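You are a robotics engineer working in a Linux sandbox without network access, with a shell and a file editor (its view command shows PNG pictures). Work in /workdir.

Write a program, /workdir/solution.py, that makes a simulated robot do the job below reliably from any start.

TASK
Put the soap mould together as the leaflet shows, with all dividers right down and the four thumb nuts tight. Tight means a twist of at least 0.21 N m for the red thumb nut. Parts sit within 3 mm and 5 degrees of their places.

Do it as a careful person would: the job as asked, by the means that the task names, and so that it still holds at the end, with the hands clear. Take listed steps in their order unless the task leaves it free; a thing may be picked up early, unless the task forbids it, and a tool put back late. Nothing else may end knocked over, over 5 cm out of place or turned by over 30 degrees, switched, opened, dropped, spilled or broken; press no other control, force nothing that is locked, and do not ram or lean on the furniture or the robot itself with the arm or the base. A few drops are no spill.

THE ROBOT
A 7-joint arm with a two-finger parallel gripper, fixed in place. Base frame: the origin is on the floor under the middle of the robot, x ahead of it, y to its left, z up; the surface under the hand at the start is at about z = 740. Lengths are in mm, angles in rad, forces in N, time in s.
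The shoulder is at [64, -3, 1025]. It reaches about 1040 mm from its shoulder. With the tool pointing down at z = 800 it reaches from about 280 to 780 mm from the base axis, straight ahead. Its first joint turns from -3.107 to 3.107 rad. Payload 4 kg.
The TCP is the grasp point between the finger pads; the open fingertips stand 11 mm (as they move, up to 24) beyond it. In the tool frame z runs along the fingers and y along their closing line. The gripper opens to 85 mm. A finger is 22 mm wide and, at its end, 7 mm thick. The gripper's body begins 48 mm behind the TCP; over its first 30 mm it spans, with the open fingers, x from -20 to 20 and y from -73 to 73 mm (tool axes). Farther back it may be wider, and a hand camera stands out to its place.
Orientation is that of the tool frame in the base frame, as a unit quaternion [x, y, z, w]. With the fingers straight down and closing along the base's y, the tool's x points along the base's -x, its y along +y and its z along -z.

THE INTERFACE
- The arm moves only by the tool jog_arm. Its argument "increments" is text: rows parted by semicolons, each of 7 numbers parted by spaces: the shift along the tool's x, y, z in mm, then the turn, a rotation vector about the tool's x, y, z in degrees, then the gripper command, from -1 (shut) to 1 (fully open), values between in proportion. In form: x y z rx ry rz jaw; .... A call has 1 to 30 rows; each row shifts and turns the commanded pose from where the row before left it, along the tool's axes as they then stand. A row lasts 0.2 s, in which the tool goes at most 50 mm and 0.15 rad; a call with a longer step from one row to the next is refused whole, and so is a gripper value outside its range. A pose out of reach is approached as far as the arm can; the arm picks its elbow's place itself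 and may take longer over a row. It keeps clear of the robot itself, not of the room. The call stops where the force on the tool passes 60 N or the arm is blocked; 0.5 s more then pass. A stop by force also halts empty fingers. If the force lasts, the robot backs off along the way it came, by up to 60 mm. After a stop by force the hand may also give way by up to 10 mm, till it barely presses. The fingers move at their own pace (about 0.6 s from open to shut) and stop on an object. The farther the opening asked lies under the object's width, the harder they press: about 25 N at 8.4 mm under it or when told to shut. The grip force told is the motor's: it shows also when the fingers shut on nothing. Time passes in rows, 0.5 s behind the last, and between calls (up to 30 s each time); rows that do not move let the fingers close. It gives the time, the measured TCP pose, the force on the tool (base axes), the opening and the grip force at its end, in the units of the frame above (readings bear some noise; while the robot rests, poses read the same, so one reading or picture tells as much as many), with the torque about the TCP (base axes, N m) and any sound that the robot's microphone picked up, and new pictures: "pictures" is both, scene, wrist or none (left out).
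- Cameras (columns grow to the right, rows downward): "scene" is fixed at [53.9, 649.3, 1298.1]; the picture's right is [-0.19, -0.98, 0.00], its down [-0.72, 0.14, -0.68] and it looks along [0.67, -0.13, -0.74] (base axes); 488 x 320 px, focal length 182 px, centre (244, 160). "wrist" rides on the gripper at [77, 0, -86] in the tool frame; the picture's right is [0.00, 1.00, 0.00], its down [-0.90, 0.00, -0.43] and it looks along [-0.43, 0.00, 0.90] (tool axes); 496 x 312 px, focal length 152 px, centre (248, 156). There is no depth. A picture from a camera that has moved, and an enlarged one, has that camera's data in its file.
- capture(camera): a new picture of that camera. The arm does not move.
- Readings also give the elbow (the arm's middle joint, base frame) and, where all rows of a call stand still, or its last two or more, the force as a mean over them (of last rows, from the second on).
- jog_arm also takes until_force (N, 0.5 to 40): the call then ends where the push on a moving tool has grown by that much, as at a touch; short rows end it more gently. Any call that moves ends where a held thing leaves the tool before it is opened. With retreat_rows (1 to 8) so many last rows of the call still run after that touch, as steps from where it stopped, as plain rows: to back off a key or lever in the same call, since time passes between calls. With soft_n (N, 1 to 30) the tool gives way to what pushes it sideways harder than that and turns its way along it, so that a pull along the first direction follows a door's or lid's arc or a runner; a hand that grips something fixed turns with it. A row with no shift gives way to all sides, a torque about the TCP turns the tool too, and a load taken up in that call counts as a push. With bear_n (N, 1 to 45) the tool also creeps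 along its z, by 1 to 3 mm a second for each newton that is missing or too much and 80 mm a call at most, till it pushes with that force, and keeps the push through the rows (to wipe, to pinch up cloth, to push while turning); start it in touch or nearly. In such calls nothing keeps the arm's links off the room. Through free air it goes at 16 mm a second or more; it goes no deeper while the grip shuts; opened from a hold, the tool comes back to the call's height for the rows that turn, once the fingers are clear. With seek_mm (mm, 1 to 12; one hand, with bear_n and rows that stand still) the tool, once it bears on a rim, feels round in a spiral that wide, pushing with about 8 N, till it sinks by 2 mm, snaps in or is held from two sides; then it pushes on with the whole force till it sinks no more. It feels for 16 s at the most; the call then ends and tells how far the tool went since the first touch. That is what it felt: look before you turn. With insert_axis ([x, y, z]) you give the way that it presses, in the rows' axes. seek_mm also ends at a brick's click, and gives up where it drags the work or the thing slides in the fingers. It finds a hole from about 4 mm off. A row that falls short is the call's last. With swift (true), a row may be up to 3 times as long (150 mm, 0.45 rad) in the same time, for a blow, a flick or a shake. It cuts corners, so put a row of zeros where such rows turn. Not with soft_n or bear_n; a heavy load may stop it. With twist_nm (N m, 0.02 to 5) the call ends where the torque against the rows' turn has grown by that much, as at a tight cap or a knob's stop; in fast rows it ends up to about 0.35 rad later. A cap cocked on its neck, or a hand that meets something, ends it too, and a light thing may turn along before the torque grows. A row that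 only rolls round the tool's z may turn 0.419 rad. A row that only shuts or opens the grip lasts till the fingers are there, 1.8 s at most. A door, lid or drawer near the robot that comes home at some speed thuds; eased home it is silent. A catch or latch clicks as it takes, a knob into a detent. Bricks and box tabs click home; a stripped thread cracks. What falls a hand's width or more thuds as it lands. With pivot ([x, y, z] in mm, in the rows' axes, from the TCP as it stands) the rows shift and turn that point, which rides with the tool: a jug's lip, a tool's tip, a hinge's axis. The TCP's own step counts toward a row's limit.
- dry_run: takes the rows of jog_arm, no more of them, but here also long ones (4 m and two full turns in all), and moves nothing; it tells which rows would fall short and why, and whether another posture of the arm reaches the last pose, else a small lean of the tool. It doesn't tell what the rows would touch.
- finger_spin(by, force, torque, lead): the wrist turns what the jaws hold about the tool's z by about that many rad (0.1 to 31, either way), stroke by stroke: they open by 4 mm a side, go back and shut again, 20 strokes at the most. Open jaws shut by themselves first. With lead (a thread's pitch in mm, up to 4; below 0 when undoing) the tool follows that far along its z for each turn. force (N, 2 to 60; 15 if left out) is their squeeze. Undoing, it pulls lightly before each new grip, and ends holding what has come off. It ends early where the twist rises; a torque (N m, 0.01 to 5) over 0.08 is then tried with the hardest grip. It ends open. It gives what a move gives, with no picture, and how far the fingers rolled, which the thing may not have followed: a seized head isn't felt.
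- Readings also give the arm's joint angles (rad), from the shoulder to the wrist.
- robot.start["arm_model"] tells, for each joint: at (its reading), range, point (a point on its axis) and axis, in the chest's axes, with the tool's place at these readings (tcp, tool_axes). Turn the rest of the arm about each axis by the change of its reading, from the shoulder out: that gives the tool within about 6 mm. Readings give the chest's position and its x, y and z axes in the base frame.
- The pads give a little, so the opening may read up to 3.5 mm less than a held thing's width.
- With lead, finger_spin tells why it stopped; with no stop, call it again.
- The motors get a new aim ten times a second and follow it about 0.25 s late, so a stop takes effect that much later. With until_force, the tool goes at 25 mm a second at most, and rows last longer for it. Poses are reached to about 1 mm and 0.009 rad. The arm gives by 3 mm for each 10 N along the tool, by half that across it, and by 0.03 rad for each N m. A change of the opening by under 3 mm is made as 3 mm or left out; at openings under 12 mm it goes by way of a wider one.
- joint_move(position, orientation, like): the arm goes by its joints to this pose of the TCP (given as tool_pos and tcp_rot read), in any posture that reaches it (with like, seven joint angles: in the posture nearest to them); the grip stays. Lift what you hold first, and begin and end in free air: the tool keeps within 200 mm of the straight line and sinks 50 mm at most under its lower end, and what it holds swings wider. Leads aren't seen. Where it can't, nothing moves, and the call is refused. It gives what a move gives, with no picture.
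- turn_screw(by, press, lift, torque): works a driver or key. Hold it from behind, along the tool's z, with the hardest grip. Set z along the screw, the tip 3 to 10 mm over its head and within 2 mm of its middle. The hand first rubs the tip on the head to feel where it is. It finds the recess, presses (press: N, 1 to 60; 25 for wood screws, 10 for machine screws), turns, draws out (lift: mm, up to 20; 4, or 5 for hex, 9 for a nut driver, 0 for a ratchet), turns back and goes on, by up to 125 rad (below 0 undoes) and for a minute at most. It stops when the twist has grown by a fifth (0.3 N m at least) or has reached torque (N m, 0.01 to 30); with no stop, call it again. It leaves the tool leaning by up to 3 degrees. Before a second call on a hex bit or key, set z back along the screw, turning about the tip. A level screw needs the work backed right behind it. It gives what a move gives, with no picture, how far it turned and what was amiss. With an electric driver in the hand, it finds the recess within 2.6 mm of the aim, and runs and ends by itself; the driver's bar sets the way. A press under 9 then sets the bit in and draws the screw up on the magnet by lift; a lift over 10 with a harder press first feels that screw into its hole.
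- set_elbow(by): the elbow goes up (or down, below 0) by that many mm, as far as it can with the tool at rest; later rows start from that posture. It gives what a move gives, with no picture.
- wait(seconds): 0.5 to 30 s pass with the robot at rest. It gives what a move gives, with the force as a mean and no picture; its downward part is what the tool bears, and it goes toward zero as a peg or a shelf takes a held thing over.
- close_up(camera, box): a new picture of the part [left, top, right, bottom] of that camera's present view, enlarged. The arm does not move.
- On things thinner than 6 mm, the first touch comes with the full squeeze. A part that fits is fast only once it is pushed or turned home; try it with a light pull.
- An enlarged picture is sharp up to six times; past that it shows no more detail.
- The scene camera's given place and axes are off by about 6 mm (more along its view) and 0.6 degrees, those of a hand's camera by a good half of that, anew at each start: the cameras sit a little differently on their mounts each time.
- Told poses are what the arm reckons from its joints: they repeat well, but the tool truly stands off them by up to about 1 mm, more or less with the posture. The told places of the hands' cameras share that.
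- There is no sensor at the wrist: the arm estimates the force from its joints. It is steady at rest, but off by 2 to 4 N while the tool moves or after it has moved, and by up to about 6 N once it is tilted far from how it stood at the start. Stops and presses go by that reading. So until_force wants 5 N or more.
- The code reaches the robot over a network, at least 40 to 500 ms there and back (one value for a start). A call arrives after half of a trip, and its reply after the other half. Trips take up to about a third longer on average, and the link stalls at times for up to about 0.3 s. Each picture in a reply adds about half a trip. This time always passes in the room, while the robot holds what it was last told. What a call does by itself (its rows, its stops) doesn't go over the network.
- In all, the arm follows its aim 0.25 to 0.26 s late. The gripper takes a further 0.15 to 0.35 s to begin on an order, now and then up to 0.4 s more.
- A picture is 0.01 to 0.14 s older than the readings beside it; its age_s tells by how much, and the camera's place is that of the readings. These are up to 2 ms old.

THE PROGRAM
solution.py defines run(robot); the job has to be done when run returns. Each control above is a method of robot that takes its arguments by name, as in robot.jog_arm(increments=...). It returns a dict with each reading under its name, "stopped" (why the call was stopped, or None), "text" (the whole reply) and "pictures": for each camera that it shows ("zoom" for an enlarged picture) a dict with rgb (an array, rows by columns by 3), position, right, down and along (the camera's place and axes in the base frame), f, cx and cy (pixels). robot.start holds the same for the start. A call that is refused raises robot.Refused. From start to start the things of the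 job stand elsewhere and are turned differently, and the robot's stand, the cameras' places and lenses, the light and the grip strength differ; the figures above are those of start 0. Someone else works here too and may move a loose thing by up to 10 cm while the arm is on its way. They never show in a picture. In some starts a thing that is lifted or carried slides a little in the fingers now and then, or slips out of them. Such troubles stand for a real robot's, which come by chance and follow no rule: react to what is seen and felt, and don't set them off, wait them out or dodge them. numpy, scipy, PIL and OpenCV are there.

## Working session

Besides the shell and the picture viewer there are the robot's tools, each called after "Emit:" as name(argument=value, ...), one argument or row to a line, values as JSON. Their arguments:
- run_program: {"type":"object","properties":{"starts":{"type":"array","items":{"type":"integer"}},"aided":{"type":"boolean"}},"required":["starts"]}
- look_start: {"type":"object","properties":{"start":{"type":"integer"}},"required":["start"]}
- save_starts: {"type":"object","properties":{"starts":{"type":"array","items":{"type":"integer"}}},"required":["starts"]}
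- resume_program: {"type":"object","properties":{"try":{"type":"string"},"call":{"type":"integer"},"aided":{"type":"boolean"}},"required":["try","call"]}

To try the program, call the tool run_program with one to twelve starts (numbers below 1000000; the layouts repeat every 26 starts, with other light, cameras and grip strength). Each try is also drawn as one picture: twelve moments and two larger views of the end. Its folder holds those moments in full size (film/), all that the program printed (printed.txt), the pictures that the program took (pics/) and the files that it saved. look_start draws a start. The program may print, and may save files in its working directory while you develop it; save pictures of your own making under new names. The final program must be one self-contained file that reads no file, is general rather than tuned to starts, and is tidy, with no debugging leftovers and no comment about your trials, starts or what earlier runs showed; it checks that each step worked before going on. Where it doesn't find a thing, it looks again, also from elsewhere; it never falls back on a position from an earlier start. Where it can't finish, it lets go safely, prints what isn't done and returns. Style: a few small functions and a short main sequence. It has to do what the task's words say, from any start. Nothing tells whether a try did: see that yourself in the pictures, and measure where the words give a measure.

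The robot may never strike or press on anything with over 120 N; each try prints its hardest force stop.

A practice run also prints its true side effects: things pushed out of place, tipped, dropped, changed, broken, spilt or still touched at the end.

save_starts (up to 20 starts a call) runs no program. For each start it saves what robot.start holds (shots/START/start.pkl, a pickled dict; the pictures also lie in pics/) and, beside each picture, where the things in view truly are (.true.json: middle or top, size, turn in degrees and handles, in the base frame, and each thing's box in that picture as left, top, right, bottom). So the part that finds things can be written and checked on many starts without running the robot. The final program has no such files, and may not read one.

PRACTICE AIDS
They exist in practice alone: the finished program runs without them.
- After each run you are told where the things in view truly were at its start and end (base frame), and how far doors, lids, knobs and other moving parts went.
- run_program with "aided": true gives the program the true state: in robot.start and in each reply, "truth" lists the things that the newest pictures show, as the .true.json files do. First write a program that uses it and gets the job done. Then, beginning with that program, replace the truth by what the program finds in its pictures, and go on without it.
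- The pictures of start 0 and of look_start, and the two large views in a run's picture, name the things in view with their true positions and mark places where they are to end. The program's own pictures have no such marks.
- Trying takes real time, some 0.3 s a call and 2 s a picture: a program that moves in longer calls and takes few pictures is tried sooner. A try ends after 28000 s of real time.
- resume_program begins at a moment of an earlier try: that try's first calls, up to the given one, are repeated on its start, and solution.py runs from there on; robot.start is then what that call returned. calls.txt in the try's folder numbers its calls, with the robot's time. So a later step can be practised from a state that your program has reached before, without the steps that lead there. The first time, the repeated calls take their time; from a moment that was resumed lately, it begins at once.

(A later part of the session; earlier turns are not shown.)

```bash
cd /workdir && cat src/60_find.py src/70_bench.py src/75_plan.py
```

```text
# ---------------------------------------------------------------- finding parts

def agreement(views, points, directions, faces=None):
    """For each point on an edge, the summed agreement of the views with it, and how many of them see it."""
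    total, count = np.zeros((2, *points.shape[:-1]))
    for view in views:
        pixels, depth = view.project(points)
        seen = view.contains(pixels) & (depth > 30)
        if faces is not None and seen.any():
            seen[seen] = (np.einsum("nij,nj->ni", faces[seen], view.pose[:3, 3] - points[seen]) >= 0).any(1)
        if seen.any():
            x, y = unit(view.project(points[seen] + directions[seen])[0] - pixels[seen]).T
            found = sample(view.broad_edges, pixels[seen])
            total[seen] += np.maximum(found[:, 0] * (y * y - x * x) - found[:, 1] * 2 * x * y, 0)
            count[seen] += 1
    return total, count


def rate(views, poses, edges):
    """For each pose how well the views show these edges; those along the part and the others count alike."""
    turned = np.einsum("mij,nkj->mnki", poses[:, :3, :3], edges[:, :4])
    total, count = agreement(views, turned[:, :, 0] + poses[:, None, :3, 3], turned[:, :, 1], turned[:, :, 2:])
    lengthwise = abs(edges[:, 1, 0]) > 0.7
    return np.mean([total[:, kind].sum(1) / (count[:, kind].sum(1) + kind.sum() / 2)
                    for kind in (lengthwise, ~lengthwise) if kind.any()], 0)


def lines(views, colour, heights):
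    """The ends of straight edges in space that have the colour on one side, the clearest first."""
    shares, found = np.linspace(0.05, 0.95, 7), []
    first, last = np.indices((len(heights),) * 2).reshape(2, -1, 1)
    levels = np.round(first + (last - first) * shares).astype(int)
    for view in views:
        ends = view.segments
        pixels = ends[:, :1] + (ends[:, 1:] - ends[:, :1]) * shares[:, None]
        across = unit(ends[:, 1:] - ends[:, :1])[..., ::-1] * [2.5, -2.5]
        keep = coloured(view.colours(np.array([pixels - across, pixels + across])), colour).mean(2).max(0) > 0.55
        points = view.on_level(pixels[keep, :, None], heights)
        directions = np.broadcast_to(unit(points[:, -1:] - points[:, :1]), points.shape)
        elsewhere = [other for other in views if norm(other.pose[:3, 3] - view.pose[:3, 3]) > 20]
        for line, total, count in zip(points, *agreement(elsewhere, points, directions)):
            scores = total[range(7), levels].sum(1) / (count[range(7), levels].sum(1) + 7)
            start, end = line[0, levels[:, 0]], line[-1, levels[:, -1]]
            length = norm(end - start, axis=1)
            best = np.argmax(scores * (abs(end - start)[:, 2] < 0.7 * length))
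            found.append((scores[best] * min(length[best], 120) ** 0.5, start[best], end[best]))
    return [line[1:] for line in sorted(found, key=lambda line: -line[0])]


def box_guesses(shape, views, heights, rolls):
    """Rated poses of a box-like part that has one of its long edges on a line in the pictures."""
    outline, tried = Shape("", shape.size, "").block().edges[::2], []
    for start, end in lines(views, shape.colour, heights):
        length, along = norm(end - start), unit(end - start)
        if len(tried) == 60:
            break
        if length > shape.size[0] + 8 or any((norm(apply(old, [start, end]) * [0.03, 1, 1], axis=1) < 1.8).all() for old in tried):
            continue
        frame = shift(*(start + end) / 2) @ turn(z=np.arctan2(along[1], along[0])) @ turn(y=-np.arcsin(along[2]))
        tried.append(inv(frame))
        poses = np.array([frame @ turn(x=roll) @ shift(y=side * shape.size[1] / 2) for roll in rolls for side in (-1, 1)])
        stretch = outline[abs(outline[:, 1, 0]) > 0.7].copy()
        stretch[:, 0, 0] *= length / shape.size[0]
        slack = (shape.size[0] - length) / 2 + 6
        for pose in poses[np.argsort(-rate(views, poses, stretch))[:1 + (len(rolls) > 1)]]:
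            slid = np.array([pose @ shift(x) for x in np.arange(-slack, slack, 2.0)])
            scores = rate(views, slid, outline)
            yield scores.max(), slid[scores.argmax()]


def blobs(view, colour):
    """The outlines of the patches of a colour."""
    mask = coloured(cv2.GaussianBlur(view.image, (0, 0), 1), colour).astype(np.uint8)
    return [each[:, 0] + 0.5 for each in cv2.findContours(mask, cv2.RETR_EXTERNAL, cv2.CHAIN_APPROX_NONE)[0] if len(each) > 20]


def nut_guesses(shape, views, heights, rolls):
    """Rated poses of a nut at each red patch of about its size."""
    turns = [np.eye(4)] + [turn(z=angle) @ turn(x=np.pi / 2) for angle in np.arange(0, 180, 15) * DEG if len(rolls) > 1]
    for view in views:
        for outline in blobs(view, shape.colour):
            if 15 < np.ptp(view.on_level(outline, heights[0]), axis=0).max() < 70:
                middles = view.on_level((outline.min(0) + outline.max(0)) / 2, heights - shape.size[2] / 2)
                poses = np.array([shift(*middle) @ each @ shift(z=shape.size[2] / 2) for middle in middles for each in turns])
                scores = rate(views, poses, shape.edges)
                yield scores.max(), poses[scores.argmax()]


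def colour_share(part, views, others):
    """How much of the part shows in its own colour."""
    hits = [False]
    for view in views:
        points = part.core
        points = points[within(apply(inv(part.pose), points), part.shape.boxes) | (part.shape is NUT)]
        for other in others:
            points = points[~hidden(view.pose[:3, 3], points, other.pose, other.shape.boxes, [0] * 3)]
        points = points[~hidden(view.pose[:3, 3], points, view.tool, hand_boxes(view.opening)[2:], [0] * 3)]
        pixels = view.project(points)[0]
        hits += list(coloured(view.colours(pixels[view.contains(pixels)]), part.shape.colour))
    return np.mean(hits)


def find(shape, wanted, views, others, heights, rolls=(0,)):
    """Up to so many parts of the shape besides the others, with a top edge at these heights and at these rolls."""
    level, found, tried = len(rolls) == 1, [], []
    lean, spin = 0 if level else 3, 0 if shape is NUT else 2
    flips = [np.eye(4)] + [HALF_TURN] * ("wall" in shape.name)
    flips += [shift(z=-shape.size[2]) @ DOWN] * ("divider" in shape.name and not level)
    guesses = (nut_guesses if shape is NUT else box_guesses)(shape, views, np.array(heights, float), rolls)
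    for score, pose in sorted(guesses, key=lambda guess: -guess[0]):
        guess = Part(shape, pose)
        if len(found) == wanted or len(tried) == wanted + 8:
            break
        if guess.clashes(others + found) or any(norm(guess.middle - old) < 4 for old in tried):
            continue
        tried.append(guess.middle)
        parts = [Part(shape, pose @ flip) for flip in flips]
        qualities = [fit([part], views, others + found, [3, 2, 0, 0, 0, spin / 2], [3, 3, 0.5 + lean, lean, lean, spin]) for part in parts]
        best = parts[np.argmax(qualities)]
        share = colour_share(best, views, others + found)
        if max(qualities) > 0.4 and share > 0.35 and score * max(qualities) > 0.2:
            found.append(best)
    return found
# ---------------------------------------------------------------- knowing where things are

TABLE = 740.0


class Bench:
    """The robot, and what it knows of the things on the table."""

    def __init__(self, robot):
        self.arm = Arm(robot)
        self.camera = Camera(self.arm)
        self.board = Part(BOARD, shift(*self.arm.pose[:2, 3], TABLE + BOARD.size[2]))
        self.holders, self.loose, self.seated = [], [], {}
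        self.held = self.hold = self.origin = None

    @property
    def table(self):
        return self.board.pose[2, 3] - BOARD.size[2]

    @property
    def mould(self):
        return [self.board, *self.seated.values()]

    @property
    def parts(self):
        return self.mould + self.holders + self.loose

    def missing(self, shape):
        return sum(kind is shape for kind, _ in SEATS) - sum(part.shape is shape for part in self.parts)

    def travel(self, goal):
        """Goes to the tool pose above all parts, and short of the leaflet behind the board."""
        arm = self.arm
        hanging = 40
        if max(tilt(goal), tilt(arm.pose)) > 35 * DEG:
            hanging = norm(apply(self.hold, self.held.shape.bounds), axis=1).max() if self.held else 70
        height = max(part.outline[:, 2].max() for part in self.parts if part is not self.held) + hanging + 42
        near = norm(goal[:2, 3] - arm.pose[:2, 3]) < 120 and norm(gap(goal, arm.pose)[3:]) < 30 * DEG
        arm.go(*arm.route(goal, height, np.inf if near else norm(self.board.middle[:2] - arm.shoulder[:2]) - 40))


def find_pad(bench):
    """Places the board by its pink pad, if the camera shows all of that."""
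    view = bench.camera.tile([0, 0, *bench.camera.size])
    for outline in blobs(view, "pink"):
        points = view.on_level(outline, bench.board.pose[2, 3])[:, :2].astype(np.float32)
        middle, sides, angle = cv2.minAreaRect(points)
        if max(sides) > 90 and cv2.contourArea(points) > 6000:
            bench.board.pose = shift(*middle, bench.board.pose[2, 3]) @ turn(z=(angle + 90 * (sides[0] < sides[1])) * DEG)
            return np.allclose(sorted(sides), (135, 180), rtol=0.08)
    return None


def find_board(bench):
    """Looks round for the board, and then at it from above."""
    arm, board = bench.arm, bench.board
    first = arm.bearing(arm.pose[:3, 3])
    for swing in (0, -50, 50, -100, 100):
        arm.go(*arm.route(arm.cartesian([430, first + swing * DEG, TABLE + 360, 0, 0, 0, 0]), TABLE + 350))
        for _ in range(3):
            if find_pad(bench) is None:
                break
            above = shift(*board.middle) @ turn(z=arm.bearing(board.middle)) @ shift(-110, 0, 330) @ DOWN
            arm.go(*arm.route(arm.in_reach(above), TABLE + 330))
            if find_pad(bench):
                if np.sin(arm.bearing(board.middle) - heading(board.pose)) < 0:
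                    board.pose = board.pose @ HALF_TURN
                return
    raise Trouble("the board is not to be seen")


def calibrate_camera(bench):
    arm, board, views = bench.arm, bench.board, []
    for facing, lean, back in ((-130, 0, 0), (-60, 0, 180), (0, -30, 0), (60, 0, 180), (130, 0, 0)):
        foot = shift(*board.pose[:3, 3]) @ turn(z=arm.bearing(board.middle)) @ shift(-back)
        tool = foot @ turn(z=facing * DEG) @ turn(y=lean * DEG) @ shift(-70, 0, 210) @ DOWN
        bench.travel(arm.in_reach(tool, board.middle))
        views += bench.camera.shoot(board.outline, 2)
        if facing == -130:
            fit([board], views, [], [10, 10, 0, 0, 0, 4], [10, 10, 0, 0, 0, 4])
    return calibrate(bench.camera, board, views) > 0.8


def prepare(bench):
    bench.arm.grip(85)
    bench.arm.straighten()
    for _ in range(3):
        find_board(bench)
        if calibrate_camera(bench):
            return
    raise Trouble("the camera could not be calibrated on the board")


def panorama(bench, swing):
    """Views of the whole table, from places that are turned by the swing about the robot."""
    arm, views = bench.arm, []
    width, height = bench.camera.size / 3
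    places = [(380, angle, 0) for angle in (-42, 0, 42)] + [(620, angle, -15) for angle in (42, 14, -14, -42)]
    for radius, angle, lean in places:
        bearing = arm.bearing(bench.board.middle) + (angle + swing) * DEG
        bench.travel(arm.in_reach(arm.cartesian([radius, bearing, bench.table + 345, 0, 0, lean * DEG, 0])))
        views += [bench.camera.tile([left, top, left + width, top + height])
                  for left in (width / 2, width * 1.5) for top in (0, height)]
    return views


def views_over(bench, middle, facing, points, places):
    """Views of the points from places above the middle, with the camera's side of the hand facing that way."""
    arm, views = bench.arm, []
    tools = [shift(*middle) @ turn(z=facing) @ shift(ahead - 70, aside, 180) @ DOWN for ahead, aside in places]
    for tool in sorted(tools, key=lambda tool: norm(tool[:3, 3] - arm.pose[:3, 3])):
        bench.travel(arm.in_reach(tool, middle))
        views += bench.camera.shoot(points, 3)
    return views


def refit(bench, part, views, span, lean=0.0):
    """Fits a part that may have shifted by the span, and tipped by the lean."""
    spin = 0 if part.shape is NUT else span / 2
    upward = abs(part.pose[2, :3])
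    return fit([part], views, bench.parts, np.r_[span * (1 - upward), spin * upward],
               np.r_[span * (1 - upward) + (0.1 + lean) * upward, spin * upward + lean * (1 - upward)])


def refit_mould(bench, views, span):
    return fit(bench.mould, views, bench.parts, [span, span, 0, 0, 0, span / 2], [span, span, 0.1, 0.01, 0.01, span / 2])


def track_mould(bench, views):
    """Follows the board, with all that sits on it, to where the views show it."""
    board = bench.board
    if refit_mould(bench, views, 8) > 0.5:
        return
    for found in find(BOARD, 1, views, [], [board.pose[2, 3]]):
        change = min((gap(board.pose, found.pose @ side) for side in (np.eye(4), HALF_TURN)), key=lambda six: abs(six[5]))
        move(bench.mould, change)
    if refit_mould(bench, views, 3) < 0.4:
        raise Trouble("the board is not to be seen")


def survey(bench, swing=0):
    """Looks over the whole table and finds the parts that are not yet in the mould."""
    views = panorama(bench, swing)
    track_mould(bench, views)
    bench.loose = [part for part in bench.loose if refit(bench, part, views, 2) > 0.5]
    for shape, top in STANDING.items():
        if bench.missing(shape):
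            bench.loose += find(shape, bench.missing(shape), views, bench.mould + bench.loose, [bench.table + top])
    dividers = [part for part in bench.loose if "divider" in part.shape.name]
    if len(dividers) == 4 and not bench.holders:
        middle = np.mean([part.middle[:2] for part in dividers], 0)
        bench.holders = [Part(HOLDER, shift(*middle, bench.table + 22) @ turn(z=heading(dividers[0].pose)) @ QUARTER_TURN)]
    return views


def search_lost(bench, shape, views):
    """Finds parts however they lie, and makes sure of each from close by."""
    heights, rolls = bench.table + np.arange(2, 110, 2), np.arange(0, 360, 6) * DEG
    for part in find(shape, bench.missing(shape), views, bench.parts, heights, rolls):
        close = views_over(bench, part.middle, bench.arm.bearing(part.middle), part.outline, ((-50, -70), (-50, 70), (50, 0)))
        if refit(bench, part, views + close, 3, lean=3) > 0.4:
            bench.loose.append(part)


def review(bench, index, part):
    """Looks whether the part is right down in its seat, and counts it as seated if so."""
    board, trials = bench.board, []
    foot = (board.pose @ SEATS[index][1])[:3, 3] - [0, 0, SEATS[index][1][2, 3]]
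    views = views_over(bench, foot, heading(board.pose) + np.pi / 2, board.outline, ((-10, -70), (70, 70)))
    track_mould(bench, views)
    for each in bench.mould:
        refit(bench, each, views, 0.9)
    seat = board.pose @ SEATS[index][1]
    for height in (0, 3, 6, 9):
        part.pose = raised(seat, height)
        trials.append((refit(bench, part, views, 1.5, lean=1) - 0.02 * part.error(seat)[2], part.pose))
    quality, part.pose = max(trials, key=lambda trial: trial[0])
    if quality < 0.4:
        raise Trouble(f"the {part.shape.name} is not where it was put")
    if (part.error(seat) < [2.7, 2.7, 2.3]).all():
        bench.loose.remove(part)
        bench.seated[index] = part
# ---------------------------------------------------------------- planning a grasp

Plan = namedtuple("Plan", "cost pose tool width opening goal")
HOPELESS = 200


def distances(points, boxes):
    """Distance from each point to the nearest box, below zero inside it."""
    outside = np.maximum(boxes[:, 0] - points[:, None], points[:, None] - boxes[:, 1])
    return (norm(np.maximum(outside, 0), axis=2) + np.minimum(outside.max(2), 0)).min(1)


def clearance(bench, tool, opening, parts):
    """The least distance between the hand and the table or the parts."""
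    hand = hand_boxes(opening)
    corners = apply(tool, [corner for each in hand for corner in itertools.product(*each.T)])
    least = corners[:, 2].min() - bench.table
    for part in parts:
        if least > -1 and norm(part.middle - tool[:3, 3]) < (450 if tilt(tool) > 35 * DEG else 300):
            least = min(least, distances(apply(inv(tool), part.outline), hand).min(),
                        distances(apply(inv(part.pose), corners), part.shape.boxes).min())
    return least


def grasps(shape):
    """Tool poses in the part's frame, each with the width between the pads and a cost."""
    length, thickness, height = shape.size
    sides = [(np.eye(4), thickness, height)]
    if height > 20:
        sides += [(shift(0, side * thickness / 2, -height / 2) @ turn(x=-side * np.pi / 2), height, thickness) for side in (-1, 1)]
    offsets = [offset for offset in range(-105, 106, 15) if abs(offset) < length / 2 - 10]
    pitches = np.radians([0] if shape is NUT else [0, -12, 12, -24, 24, -40, 40])
    for (side, width, room), offset, pitch in itertools.product(sides, offsets, pitches):
        cost = abs(offset) / 30 + (offset / 25) ** 2 + abs(pitch) / (16 * DEG)
        deepest = room - (4.5 if shape is NUT else min(1.5, room / 6)) - 11 * abs(np.sin(pitch))
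        for depth in [30, 22] if deepest > 30 else [deepest] if deepest > 0.48 * room else []:
            for facing in [np.eye(4)] if shape is NUT else [np.eye(4), HALF_TURN]:
                tip = side @ shift(offset, 0, -depth) @ facing @ turn(y=pitch) @ DOWN
                yield tip @ shift(z=-fingertip(width)), width, cost + 2 * (depth == 22)


def awkwardness(arm, tool, lean_price):
    """A cost for a tool pose that is tilted, out of reach or near the end of a wrist joint's range."""
    if tilt(tool) > 95 * DEG:
        return HOPELESS
    leant = arm.in_reach(tool)
    angles = abs(arm.wrist_angles(leant)) / DEG
    cramped = tilt(tool) > 35 * DEG and norm((arm.wrist(tool) - arm.shoulder)[:2]) < arm.span[0] + 30
    return (tilt(tool) / (32 * DEG) + lean_price * norm(gap(tool, leant)[3:]) / DEG
            + np.maximum(angles - [125, 100, 125], 0).sum() / 8 + HOPELESS * (cramped or (angles > [160, 114, 171]).any()))


def plan(bench, part, goals):
    """The best way to take the part and bring it to one of the goals, which are poses on the board."""
    arm, shape, options = bench.arm, part.shape, []
    others = [other for other in bench.parts if other is not part]
    poses = [part.pose @ same for same in symmetries(shape)]
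    for grasp, width, cost in grasps(shape):
        takes = [(awkwardness(arm, pose @ grasp, 0.4 if shape is LONG_WALL else 1.5), pose) for pose in poses]
        for take_cost, pose in [take for take in takes if take[0] < HOPELESS]:
            for goal in goals:
                put = bench.board.pose @ goal @ grasp
                put_cost = awkwardness(arm, raised(put, shape.size[2] + 10), 0 if shape is NUT else 5)
                options.append((cost + take_cost + put_cost, pose, pose @ grasp, width, put, goal))
    best = Plan(HOPELESS, *[None] * 5)
    for cost, pose, take, width, put, goal in sorted(options, key=lambda option: option[0]):
        if cost >= best.cost:
            break
        tool = arm.in_reach(take)
        opening = min(width + 10 + 35 * abs(tool[:3, 2] @ take[:3, 1]), 85)
        room = clearance(bench, tool, opening, bench.parts)
        room = min(room, clearance(bench, put, width + 10, others) + 1.5) if room > -1 else room
        cost += 3 * max(3 - room, 0) + HOPELESS * (room < -1) + 200 * abs(tool[:3, 2] @ take[:3, 0]) * (shape is NUT)
        if cost < best.cost:
            best = Plan(cost, pose, tool, width, opening, goal)
    return best


def rests(bench, shape):
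    """Poses on the board in which a fallen part can be stood up for a better grasp."""
    length, thickness, height = shape.size
    poses = []
    if 0 in bench.seated and height > 20:
        poses += [shift(0, -77.5, 50 + height) @ turn(z=angle * DEG) for angle in range(0, 360, 15) if 25 < angle % 90 < 65]
    if shape is LONG_WALL:
        poses += [turn(z=angle * DEG) @ shift(height / 2, 0, length / 2) @ turn(y=np.pi / 2) for angle in range(0, 360, 20)]
    return poses
```

```bash
cd /workdir && cat src/80_work.py src/90_main.py dev/debug.py dev/drop.py
```

```text
# ---------------------------------------------------------------- handling the parts

GUIDES = {SHORT_WALL: {LONG_WALL: (96, 4)}, WHITE: {SHORT_WALL: (22.5, 2)}, BLUE: {LONG_WALL: (30, 4), WHITE: (30, 0)}}
NUDGES = [(0, 0), (0, 0.7), (0, -0.7), (1, 0), (-1, 0), (2.2, 0), (-2.2, 0), (1, 0.8), (-1, -0.8), (1, -0.8), (-1, 0.8), (0, 1.5), (0, -1.5)]
TIGHT = 0.4


def inspect(bench, part, span):
    if refit(bench, part, bench.camera.shoot(part.outline, 3 if span > 4 else 2), span) < 0.35:
        raise Trouble(f"the {part.shape.name} is not where it was")


def in_pads(shape, hold):
    """The pose in the tool frame that a part takes once the pads have squared it up."""
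    middle = apply(hold, shape.bounds.mean(0))
    across = hold[:3, np.argmax(abs(hold[1, :3]))]
    axis = np.cross(across * np.sign(across[1]), [0, 1, 0])
    return shift(*middle * [1, 0, 1]) @ turn(*unit(axis) * np.arcsin(norm(axis))) @ shift(*-middle) @ hold


def grasp(bench, part, goals):
    """Looks at the part, grips it, and returns the goal that the grip was chosen for."""
    arm, name = bench.arm, part.shape.name
    way = plan(bench, part, goals)
    above = way.tool @ shift(z=-110) if tilt(way.tool) > 35 * DEG else raised(way.tool, 120)
    bench.travel(arm.in_reach(above, part.middle))
    inspect(bench, part, 7)
    way = plan(bench, part, goals)
    if way.cost >= HOPELESS:
        raise Trouble(f"the fingers cannot get at the {name}")
    part.pose, hold = way.pose, inv(way.tool) @ way.pose
    arm.grip(way.opening)
    bench.travel(arm.in_reach(way.tool @ shift(z=-90), part.middle))
    blocked = arm.feel(arm.in_reach(way.tool @ shift(z=-42)), force=8, step=6)
    inspect(bench, part, 2)
    tool = part.pose @ inv(hold)
    if blocked or arm.feel(arm.in_reach(tool @ shift(z=-34)), force=8) or arm.feel(tool, force=8, step=4):
        raise Trouble(f"the fingers met something at the {name}")
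    arm.grip(0)
    if abs(arm.width - way.width + 1) > 3:
        raise Trouble(f"the fingers missed the {name}")
    bench.held, bench.hold, bench.origin = part, in_pads(part.shape, inv(arm.pose) @ part.pose), part.pose
    measure_hold(bench)
    return way.goal


def measure_hold(bench):
    """Measures where the part sits between the pads that have just closed on it."""
    views, part = bench.camera.centre_column(), bench.held
    part.pose = views[0].tool @ bench.hold
    by_tool_axes = [[1.1, 1.1, 0], [0, 0, 0], [0.5, 0.5, 0.2], [0.05, 0.1, 0.3] if part.shape is not NUT else [0, 0, 0]]
    fit([part], views, [], *(by_tool_axes @ abs(bench.hold[:3, :3])).reshape(2, 6))
    bench.hold = inv(views[0].tool) @ part.pose


def check_hold(bench):
    """Measures how the part has slid or swivelled between the pads, by its edges that run from pad to pad."""
    views, part = bench.camera.centre_column(), bench.held
    pads = views[0].tool @ shift(z=9)
    part.pose, closing = views[0].tool @ bench.hold, pads[:3, 1]
    points = np.vstack([seen.points[abs(seen.directions @ closing) > 0.9] for seen in (Sight(view, part, []) for view in views)])
    down = unit(np.cross(closing, np.cross([0, 0, -1], closing)))
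    drifts, slides = np.mgrid[-6:7, -5:92].reshape(2, -1) * 0.3
    shifts, options = np.outer(slides, down) + np.outer(drifts, np.cross(closing, down)), []
    for swivel in [0] if part.shape is NUT else np.arange(-20, 21) * 0.4:
        change = pads @ turn(y=swivel * DEG) @ inv(pads)
        moved = apply(change, points) + shifts[:, None]
        total, count = agreement(views, moved, np.broadcast_to(closing, moved.shape))
        scores = (total / np.maximum(count, 1)).sum(1) / (len(points) + 1)
        changed = drifts ** 2 + slides ** 2 + swivel ** 2 > 0.4
        scores *= 1 - changed * (0.1 + 0.05 * drifts ** 2 + 0.003 * abs(slides) + 0.01 * abs(swivel))
        best = scores.argmax()
        options.append((scores[best], shift(*shifts[best]) @ change if changed[best] else np.eye(4)))
    score, change = max(options, key=lambda option: option[0])
    if score < 0.25:
        raise Trouble(f"the {part.shape.name} has moved in the fingers")
    bench.hold = inv(views[0].tool) @ change @ part.pose


def lift(bench, height=30):
    """Draws the held part up between the planes of the pads."""
    arm = bench.arm
    up = arm.aim[2, :3] * [1, tilt(arm.aim) > 35 * DEG, 1]
    arm.go(arm.in_reach(arm.aim @ shift(*unit(up) * height)), step=8)


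def let_go(bench):
    arm, part = bench.arm, bench.held
    part.pose, bench.held = arm.pose @ bench.hold, None
    arm.grip(arm.gripped + 10 if arm.gripped else arm.jaw)
    arm.go(arm.in_reach(arm.aim @ shift(z=-45)), step=10)


def bring_over(bench, pose, height):
    """Carries the held part to that height over the pose, and measures how it is held by now."""
    bench.travel(bench.arm.in_reach(raised(pose, height) @ inv(bench.hold)))
    check_hold(bench)


def lower(bench, pose, heights, step):
    """Lowers the held part over the pose from height to height. Returns whether it met something."""
    arm = bench.arm
    return any(arm.feel(arm.in_reach(raised(pose, height) @ inv(bench.hold)), force=6, step=step) for height in heights)


def set_down(bench, pose):
    try:
        bring_over(bench, pose, 60)
    except Trouble:
        if bench.arm.width < bench.arm.gripped - 2.5:
            raise
    lower(bench, pose, (25, 5), 3) or lower(bench, pose, (-2, -15), 1)
    let_go(bench)


def measure_seat(bench, seat, span):
    """The pose that the held part has to take: over its posts, or in line with the grooves as they stand."""
    shape, views = bench.held.shape, bench.camera.shoot(bench.board.outline, 2)
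    bench.held.pose = bench.arm.pose @ bench.hold
    if refit_mould(bench, views, span) < 0.4:
        raise Trouble("the board is not where it was")
    goal, grooves, along = bench.board.pose @ seat, [], []
    for guide in bench.seated.values():
        if guide.shape in GUIDES.get(shape, ()):
            fit([guide], views, bench.parts, [0] * 6, [0.3, 0.3, 0, 0, 0, 0.1])
            x, y = GUIDES[shape][guide.shape]
            grooves.append(min(apply(inv(goal) @ guide.pose, [[x, y, 0], [-x, y, 0]]), key=lambda point: abs(point[1])))
            along += [grooves[-1][0]] * (guide.shape is WHITE)
    if not grooves:
        return goal
    slope, across = np.polyfit(*np.transpose(grooves)[:2], 1)
    return goal @ shift(np.mean(along or 0), across) @ turn(z=slope)


def height_over(bench, pose):
    return (inv(pose) @ bench.arm.pose @ bench.hold)[2, 3]


def insert(bench, seat, rest=0.5):
    """Lowers the held part till it is that far above its seat, and tries beside the aim where it meets something."""
    part = bench.held
    entry = (50 if part.shape in GUIDES else POST_HEIGHT) - seat[2, 3] + part.shape.size[2]
    bring_over(bench, bench.board.pose @ seat, POST_HEIGHT + 35 - seat[2, 3] + part.shape.size[2])
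    lower(bench, measure_seat(bench, seat, 8), [entry + 10], 4)
    check_hold(bench)
    goal, height = measure_seat(bench, seat, 2), entry + 6
    for along, across in NUDGES:
        aim = goal @ shift(along, across)
        bench.arm.go(bench.arm.in_reach(raised(aim, height) @ inv(bench.hold)), step=4)
        stages = [stage for stage in (entry + 2, entry - 6, 28, 18) if rest + 3 < stage < height - 1]
        touched = lower(bench, aim, sorted(stages, reverse=True) + [rest], 1.3)
        if not touched or height_over(bench, goal) < 9:
            return
        lift(bench, 3)
        check_hold(bench)
        height = height_over(bench, goal)
    raise Trouble(f"the {part.shape.name} does not go in")


def tighten(bench):
    for _ in range(6):
        if "torque asked for" in bench.arm.spin(by=31, force=15, torque=TIGHT, lead=1):
            return
    raise Trouble("the thumb nut does not get tight")


def unscrew(bench):
    arm = bench.arm
    for _ in range(6):
        arm.spin(by=-31, force=25, torque=2 * TIGHT, lead=-1)
        if arm.width < NUT.size[0] + 2:
            return arm.grip(0)
    raise Trouble("the thumb nut does not come off")


def on_board(bench, part):
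    return (abs(apply(inv(bench.board.pose), part.core)[:, :2]) < BOARD.size[:2] / 2).all(1).any()


def fit_next(bench, index):
    """Brings a part to this seat, or else a fallen part to where it can be taken better."""
    shape, seat = SEATS[index]
    if shape is NUT:
        seat = seat @ turn(z=bench.arm.bearing((bench.board.pose @ seat)[:3, 3]) - heading(bench.board.pose) + np.pi / 2)
    parts = [part for part in bench.loose if part.shape is shape]
    parts = [part for part in parts if on_board(bench, part)] or parts
    if not parts:
        raise Trouble(f"the {shape.name} is not to be found")
    for goals in ([seat], rests(bench, shape)):
        cost, part = min(((plan(bench, part, goals).cost, part) for part in parts), key=lambda pair: pair[0])
        if cost < HOPELESS:
            break
    else:
        raise Trouble(f"the fingers cannot get at the {shape.name}")
    goal = grasp(bench, part, goals)
    if shape is NUT and norm(apply(inv(bench.board.pose), part.middle)[:2] - POSTS, axis=1).min() < 5:
        unscrew(bench)
    lift(bench)
    if goal is not seat:
        return set_down(bench, bench.board.pose @ goal)
    insert(bench, seat, 7 if shape is NUT else 0.5)
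    if shape is NUT:
        tighten(bench)
    let_go(bench)
    review(bench, index, part)


def free_hand(bench):
    """Puts back what the hand still holds, and lifts the hand clear."""
    arm, part = bench.arm, bench.held
    try:
        if part and arm.gripped and arm.width > arm.gripped - 2.5:
            lift(bench, 60)
            set_down(bench, bench.origin)
    except Trouble:
        pass
    if bench.held:
        bench.held.pose, bench.held = arm.pose @ bench.hold, None
    arm.grip(max(arm.jaw, arm.width + 10))
    arm.follow([arm.in_reach(arm.pose @ shift(z=-45))], step=10)
    arm.follow(arm.route(arm.in_reach(arm.cartesian([400, arm.bearing(arm.pose[:3, 3]), bench.table + 350, 0, 0, 0, 0])), bench.table + 350))


def look_again(bench, swing):
    """Finds all parts anew after something has slipped, fallen or been moved."""
    spot = np.r_[bench.arm.pose[:2, 3], bench.table + 30]
    free_hand(bench)
    bench.arm.grip(85)
    bench.arm.straighten()
    views = survey(bench, swing)
    lost = [shape for shape in STANDING if bench.missing(shape)]
    if lost:
        around = spot + np.array(list(itertools.product(range(-150, 151, 30), range(-150, 151, 30), [0])))
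        views += views_over(bench, spot + [0, 0, 40], bench.arm.bearing(spot), around, ((-50, -70), (-50, 70), (50, 0)))
    for shape in lost:
        search_lost(bench, shape, views)
# ---------------------------------------------------------------- the job

def fill_seat(bench, index):
    for swing in (0, 0, 14, -14, 35, -35, 0, 0):
        try:
            fit_next(bench, index)
        except (Trouble, bench.arm.robot.Refused) as trouble:
            print(f"Looking again: {trouble}.")
            look_again(bench, swing)
        if index in bench.seated:
            return
    raise Trouble(f"the {SEATS[index][0].name} could not be fitted")


def run(robot):
    bench = Bench(robot)
    try:
        prepare(bench)
        survey(bench)
        for index in range(len(SEATS)):
            fill_seat(bench, index)
    except (Trouble, robot.Refused) as trouble:
        undone = [shape.name for index, (shape, _) in enumerate(SEATS) if index not in bench.seated]
        print(f"Stopped: {trouble}. Not in place: {', '.join(undone)}.")
    free_hand(bench)
import pickle,time,traceback
np.set_printoptions(suppress=True,linewidth=200,precision=2)
U=np.array([1,1,1,DEG,DEG,DEG]);B=[None];T0=time.time();CALLS=[0];NOW=[0];NFIT=[0];TRUTH=[[]];EVENTS=[];QS=[]
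LOGFILE=open('log.txt','w',buffering=1);FITS=open('fits.pkl','wb')
def say(*a): print(f'[{NOW[0]:.0f} c{CALLS[0]}]',*a,file=LOGFILE)
def event(*a): say('EVENT',*a);EVENTS.append(f'[{NOW[0]:.0f}] '+' '.join(map(str,a)))
def rec(views): return [dict(call=v.call,pose=v.pose,tool=v.tool,opening=v.opening,focal=v.focal,centre=v.centre) for v in views]
def plist(P): return [(p.shape.name,p.pose) for p in P]
def dump(**k): pickle.dump(k,FITS);FITS.flush();NFIT[0]+=1
def hook(name,owner=None):
    def deco(f):
        orig=getattr(owner,name) if owner else globals()[name]
        def w(*a,**k): return f(orig,*a,**k)
        if owner: setattr(owner,name,w)
        else: globals()[name]=w
    return deco
@hook('tile',Camera)
def _(o,self,box):
    v=o(self,box);v.call=CALLS[0];return v
@hook('fit')
def _(o,group,views,others,span,spread):
    part=group[0];g0=plist(group);p0=part.pose;q=o(group,views,others,span,spread)
    QS.append(q)
    if np.max(span)>1.6 or q<.3: say('  fit',NFIT[0],part.shape.name,'q%.2f'%q,gap(p0,part.pose)/U,'n',len(views))
    dump(kind='fit',shape=part.shape.name,p0=p0,p1=part.pose,group=g0,views=rec(views),others=plist([x for x in others if x is not part]),span=span,spread=spread,q=q)
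    return q
def nearest_truth(part):
    T=[t for t in TRUTH[0] if t['name'].split()[-1]==part.shape.name.split()[-1] and t['name'].split()[0] in part.shape.name+'red']
    return min(T,key=lambda t:norm(part.middle-t['centre'])) if T else None
@hook('check_hold')
def _(o,bench):
    h0=bench.hold;c0=CALLS[0];TRUTH[0]=[]
    try: o(bench)
    finally:
        p=Part(bench.held.shape,bench.arm.pose@bench.hold);t=nearest_truth(p);R=bench.arm.pose[:3,:3];d=gap(h0,bench.hold)/U
        err=(np.array(t['centre'])-p.middle)@R if t else None
        say('  HOLD',NFIT[0],p.shape.name,'changed',d,'true-est',err,t and (t['tilt'],t['foot_top_z']))
        if norm(d[:3])>1.5 or abs(d[4])>1 or (t and norm(err)>2.2): event('hold',p.shape.name,'changed',d[[0,2,4]].round(1),'err',err if err is None else err.round(1))
        dump(kind='hold',call=c0,shape=p.shape.name,h0=h0,h1=bench.hold,views=rec(COLUMN[0]),truth=t,width=bench.arm.width)
COLUMN=[None]
@hook('centre_column',Camera)
def _(o,self):
    COLUMN[0]=o(self);return COLUMN[0]
@hook('feel',Arm)
def _(o,self,*poses,**k):
    r=o(self,*poses,**k);say('  feel',k,r,'left',(poses[-1][:3,3]-self.pose[:3,3]),(gap(self.pose,poses[-1])/U)[3:],'F',self.reply['force'],'w',self.width);return r
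@hook('go',Arm)
def _(o,self,*poses,**k):
    o(self,*poses,**k);g=gap(self.pose,poses[-1])/U
    if norm(g[:3])>3 or norm(g[3:])>2: event('short',g.round(1),self.reply['joint angles'],self.reply['text'][-200:])
@hook('grip',Arm)
def _(o,self,w):
    o(self,w);say('  grip',round(w,1),self.width,self.reply['gripper_force'],'F',self.reply['force'],'J',self.reply['joint angles'],'pred',self.wrist_angles(self.pose))
@hook('plan')
def _(o,bench,part,goals):
    t=time.time();w=o(bench,part,goals)
    say('  plan',part.shape.name,len(goals),'cost %.1f'%w.cost,*([] if w.pose is None else['w',w.width,'open %.0f'%w.opening,(gap(w.pose@DOWN,w.tool)/U).round(),'tilt %.0f'%(tilt(w.tool)/DEG)]),'%.1fs'%(time.time()-t));return w
@hook('review')
def _(o,bench,index,part):
    TRUTH[0]=[]
    try: o(bench,index,part)
    finally:
        t=nearest_truth(part);e=min((gap(bench.board.pose@SEATS[index][1],part.pose@s)/U for s in symmetries(part.shape)),key=norm)
        say('PLACED',index,part.shape.name,index in bench.seated,e,t and t['foot_top_z'],np.round(QS[-4:],2))
        if index not in bench.seated or norm(e[:3])>2: event('placed',index,part.shape.name,index in bench.seated,e.round(1))
@hook('fit_next')
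def _(o,bench,index):
    save_state(bench,index);say('PART',index,SEATS[index][0].name)
    try: o(bench,index)
    except Exception as e:
        event('trouble',index,str(e)[:100]);say(traceback.format_exc()[-600:] if not isinstance(e,Trouble) else [f.name for f in traceback.extract_tb(e.__traceback__) if f.name not in('w','_')]);raise
@hook('search_lost')
def _(o,bench,shape,views):
    T=[t for t in TRUTH[0] if t['name'].split()[-1]==shape.name.split()[-1]];T=list({tuple(t['centre']):t for t in T}.values())
    dump(kind='lost',shape=shape.name,views=rec(views),parts=plist(bench.parts),truth=T,table=bench.table,missing=bench.missing(shape));n=len(bench.loose);i=NFIT[0]-1
    o(bench,shape,views)
    event('lost',i,shape.name,'found',[(p.middle.round(),p.pose[2,:3].round(2),(p.middle-nearest_truth(p)['centre']).round(1) if nearest_truth(p) else None) for p in bench.loose[n:]])
    say('   truth',T)
@hook('survey')
def _(o,bench,*a):
    TRUTH[0]=[];r=o(bench,*a);say('SURVEY missing',{s.name:bench.missing(s) for s in STANDING if bench.missing(s)});return r
@hook('calibrate')
def _(o,camera,board,views):
    q=o(camera,board,views);say('cal',q,gap(camera.told_mount,camera.mount)/U,board.pose[:3,3]);return q
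def watch(robot):
    for name in('jog_arm','finger_spin','joint_move','wait','close_up','capture','set_elbow','dry_run'):
        def w(f=getattr(robot,name),name=name,**k):
            CALLS[0]+=1;r=f(**k);NOW[0]=r.get('time_s',NOW[0])
            if name=='close_up': TRUTH[0]=TRUTH[0]+r.get('truth',[]);return r
            tail=r['text'].split('chest axes')[-1].split('\n',1)[-1].split('truth')[0][:400].replace('\n',' | ')
            if name=='finger_spin': say('  spin',r['tool_pos'],r['ft_torque'],tail)
            elif any(x in r['text'].lower() for x in('thud','click','crack','sound','slid','slip','left the')): event('text',tail[:120])
            elif r['stopped'] and 'as much as was asked' not in r['stopped']: event('stop',r['stopped'][:120])
            return r
        setattr(robot,name,w)
SH={s.name:s for s in(BOARD,LONG_WALL,SHORT_WALL,WHITE,BLUE,BAR,NUT,HOLDER)}
def save_state(b,index):
    st={k:v for k,v in b.arm.robot.start.items() if k!='pictures'};st['pictures']=dict(wrist=b.arm.robot.start['pictures']['wrist'])
    pickle.dump(dict(index=index,board=b.board.pose,holders=plist(b.holders),loose=plist(b.loose),seated={k:(p.shape.name,p.pose) for k,p in b.seated.items()},mount=b.camera.mount,jaw=b.arm.jaw,start=st,calls=CALLS[0]),open(f'state{CALLS[0]}.pkl','wb'))
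def load_state(robot,name):
    d=pickle.load(open(name,'rb'));now=robot.start;robot.start=d['start'];b=Bench(robot);b.arm.read(now);b.arm.resync();mk=lambda L:[Part(SH[n],p) for n,p in L]
    b.board.pose=d['board'];b.holders=mk(d['holders']);b.loose=mk(d['loose']);b.seated={k:mk([v])[0] for k,v in d['seated'].items()};b.camera.mount=d['mount'];b.arm.jaw=d['jaw']
    return b,d['index']
_print=print
def print(*a,**k):
    if 'file' in k: _print(*a,**k)
    else: say('PRINT',*a)
def finish(b):
    _print('\n'.join(e[:170] for e in EVENTS[:14]));_print('seated',sorted(b.seated),'sim',NOW[0],'real',round(time.time()-T0))
def run(robot):
    watch(robot)
    if RESUME: b,first=load_state(robot,RESUME)
    else: b,first=Bench(robot),0
    B[0]=b
    try:
        if not RESUME: prepare(b);survey(b)
        for index in range(first,LAST): fill_seat(b,index)
        PROBE(b)
    except (Trouble,robot.Refused) as e: event('STOPPED',e)
    except Exception: _print(traceback.format_exc()[-700:])
    free_hand(b);finish(b)
RESUME=None;PROBE=lambda b:0;LAST=14
# stress harness: lets go of parts on the way
DROP=dict(now=None,plan=None,done=set());KINDS=[(0,1),(2,3),(4,5),(6,7),(8,9),(10,)];SHARE=.8;TRIES=4;ROWS=(1,16);LAST=11
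@hook('fit_next')
def _(o,bench,index):
    if DROP['plan'] is None:
        rng=np.random.default_rng(int(np.sum(bench.camera.picture['rgb']))+SEED)
        DROP['plan']={int(rng.choice(k)):int(rng.integers(*ROWS)) for k in KINDS if rng.random()<SHARE};say('DROPS',DROP['plan'])
    DROP['index']=index;return o(bench,index)
@hook('insert')
def _(o,bench,*a):
    i=DROP['index']
    if i in DROP['plan'] and i not in DROP['done']: DROP['done'].add(i);DROP['now']=DROP['plan'][i]
    return o(bench,*a)
@hook('send',Arm)
def _(o,self,poses,**k):
    n=DROP['now']
    if n is None: return o(self,poses,**k)
    DROP['now']=None;n=min(n,len(poses)-4);leg=[self.aim]+list(poses[:n+4])
    rows=[list(gap(a,b)/ROW_UNITS)+[-1 if i<n else (self.gripped+6)/42.5-1] for i,(a,b) in enumerate(zip(leg,leg[1:]))]
    self.read(self.robot.jog_arm(increments=';'.join(' '.join('%.3f'%v for v in r) for r in rows)));self.gripped=0;self.grip(0);self.gripped=30;self.resync()
    raise Trouble('DROPPED at row %d'%n)
def tighten(bench): bench.arm.grip(36)
@hook('review')
def _(o,bench,index,part):
    if part.shape is NUT: bench.loose.remove(part);bench.seated[index]=part
    else: o(bench,index,part)
def fill_seat(bench,index):
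    for swing in (0,0,14,-14,35,0)[:TRIES+1]:
        try: fit_next(bench,index)
        except (Trouble,bench.arm.robot.Refused) as trouble: look_again(bench,swing)
        if index in bench.seated: return
    event('GAVE UP',index)
def finish(b):
    open('events.txt','w').write('\n'.join(EVENTS));_print('seated',sorted(b.seated),'sim',NOW[0],'real',round(time.time()-T0))
SEED=0
```

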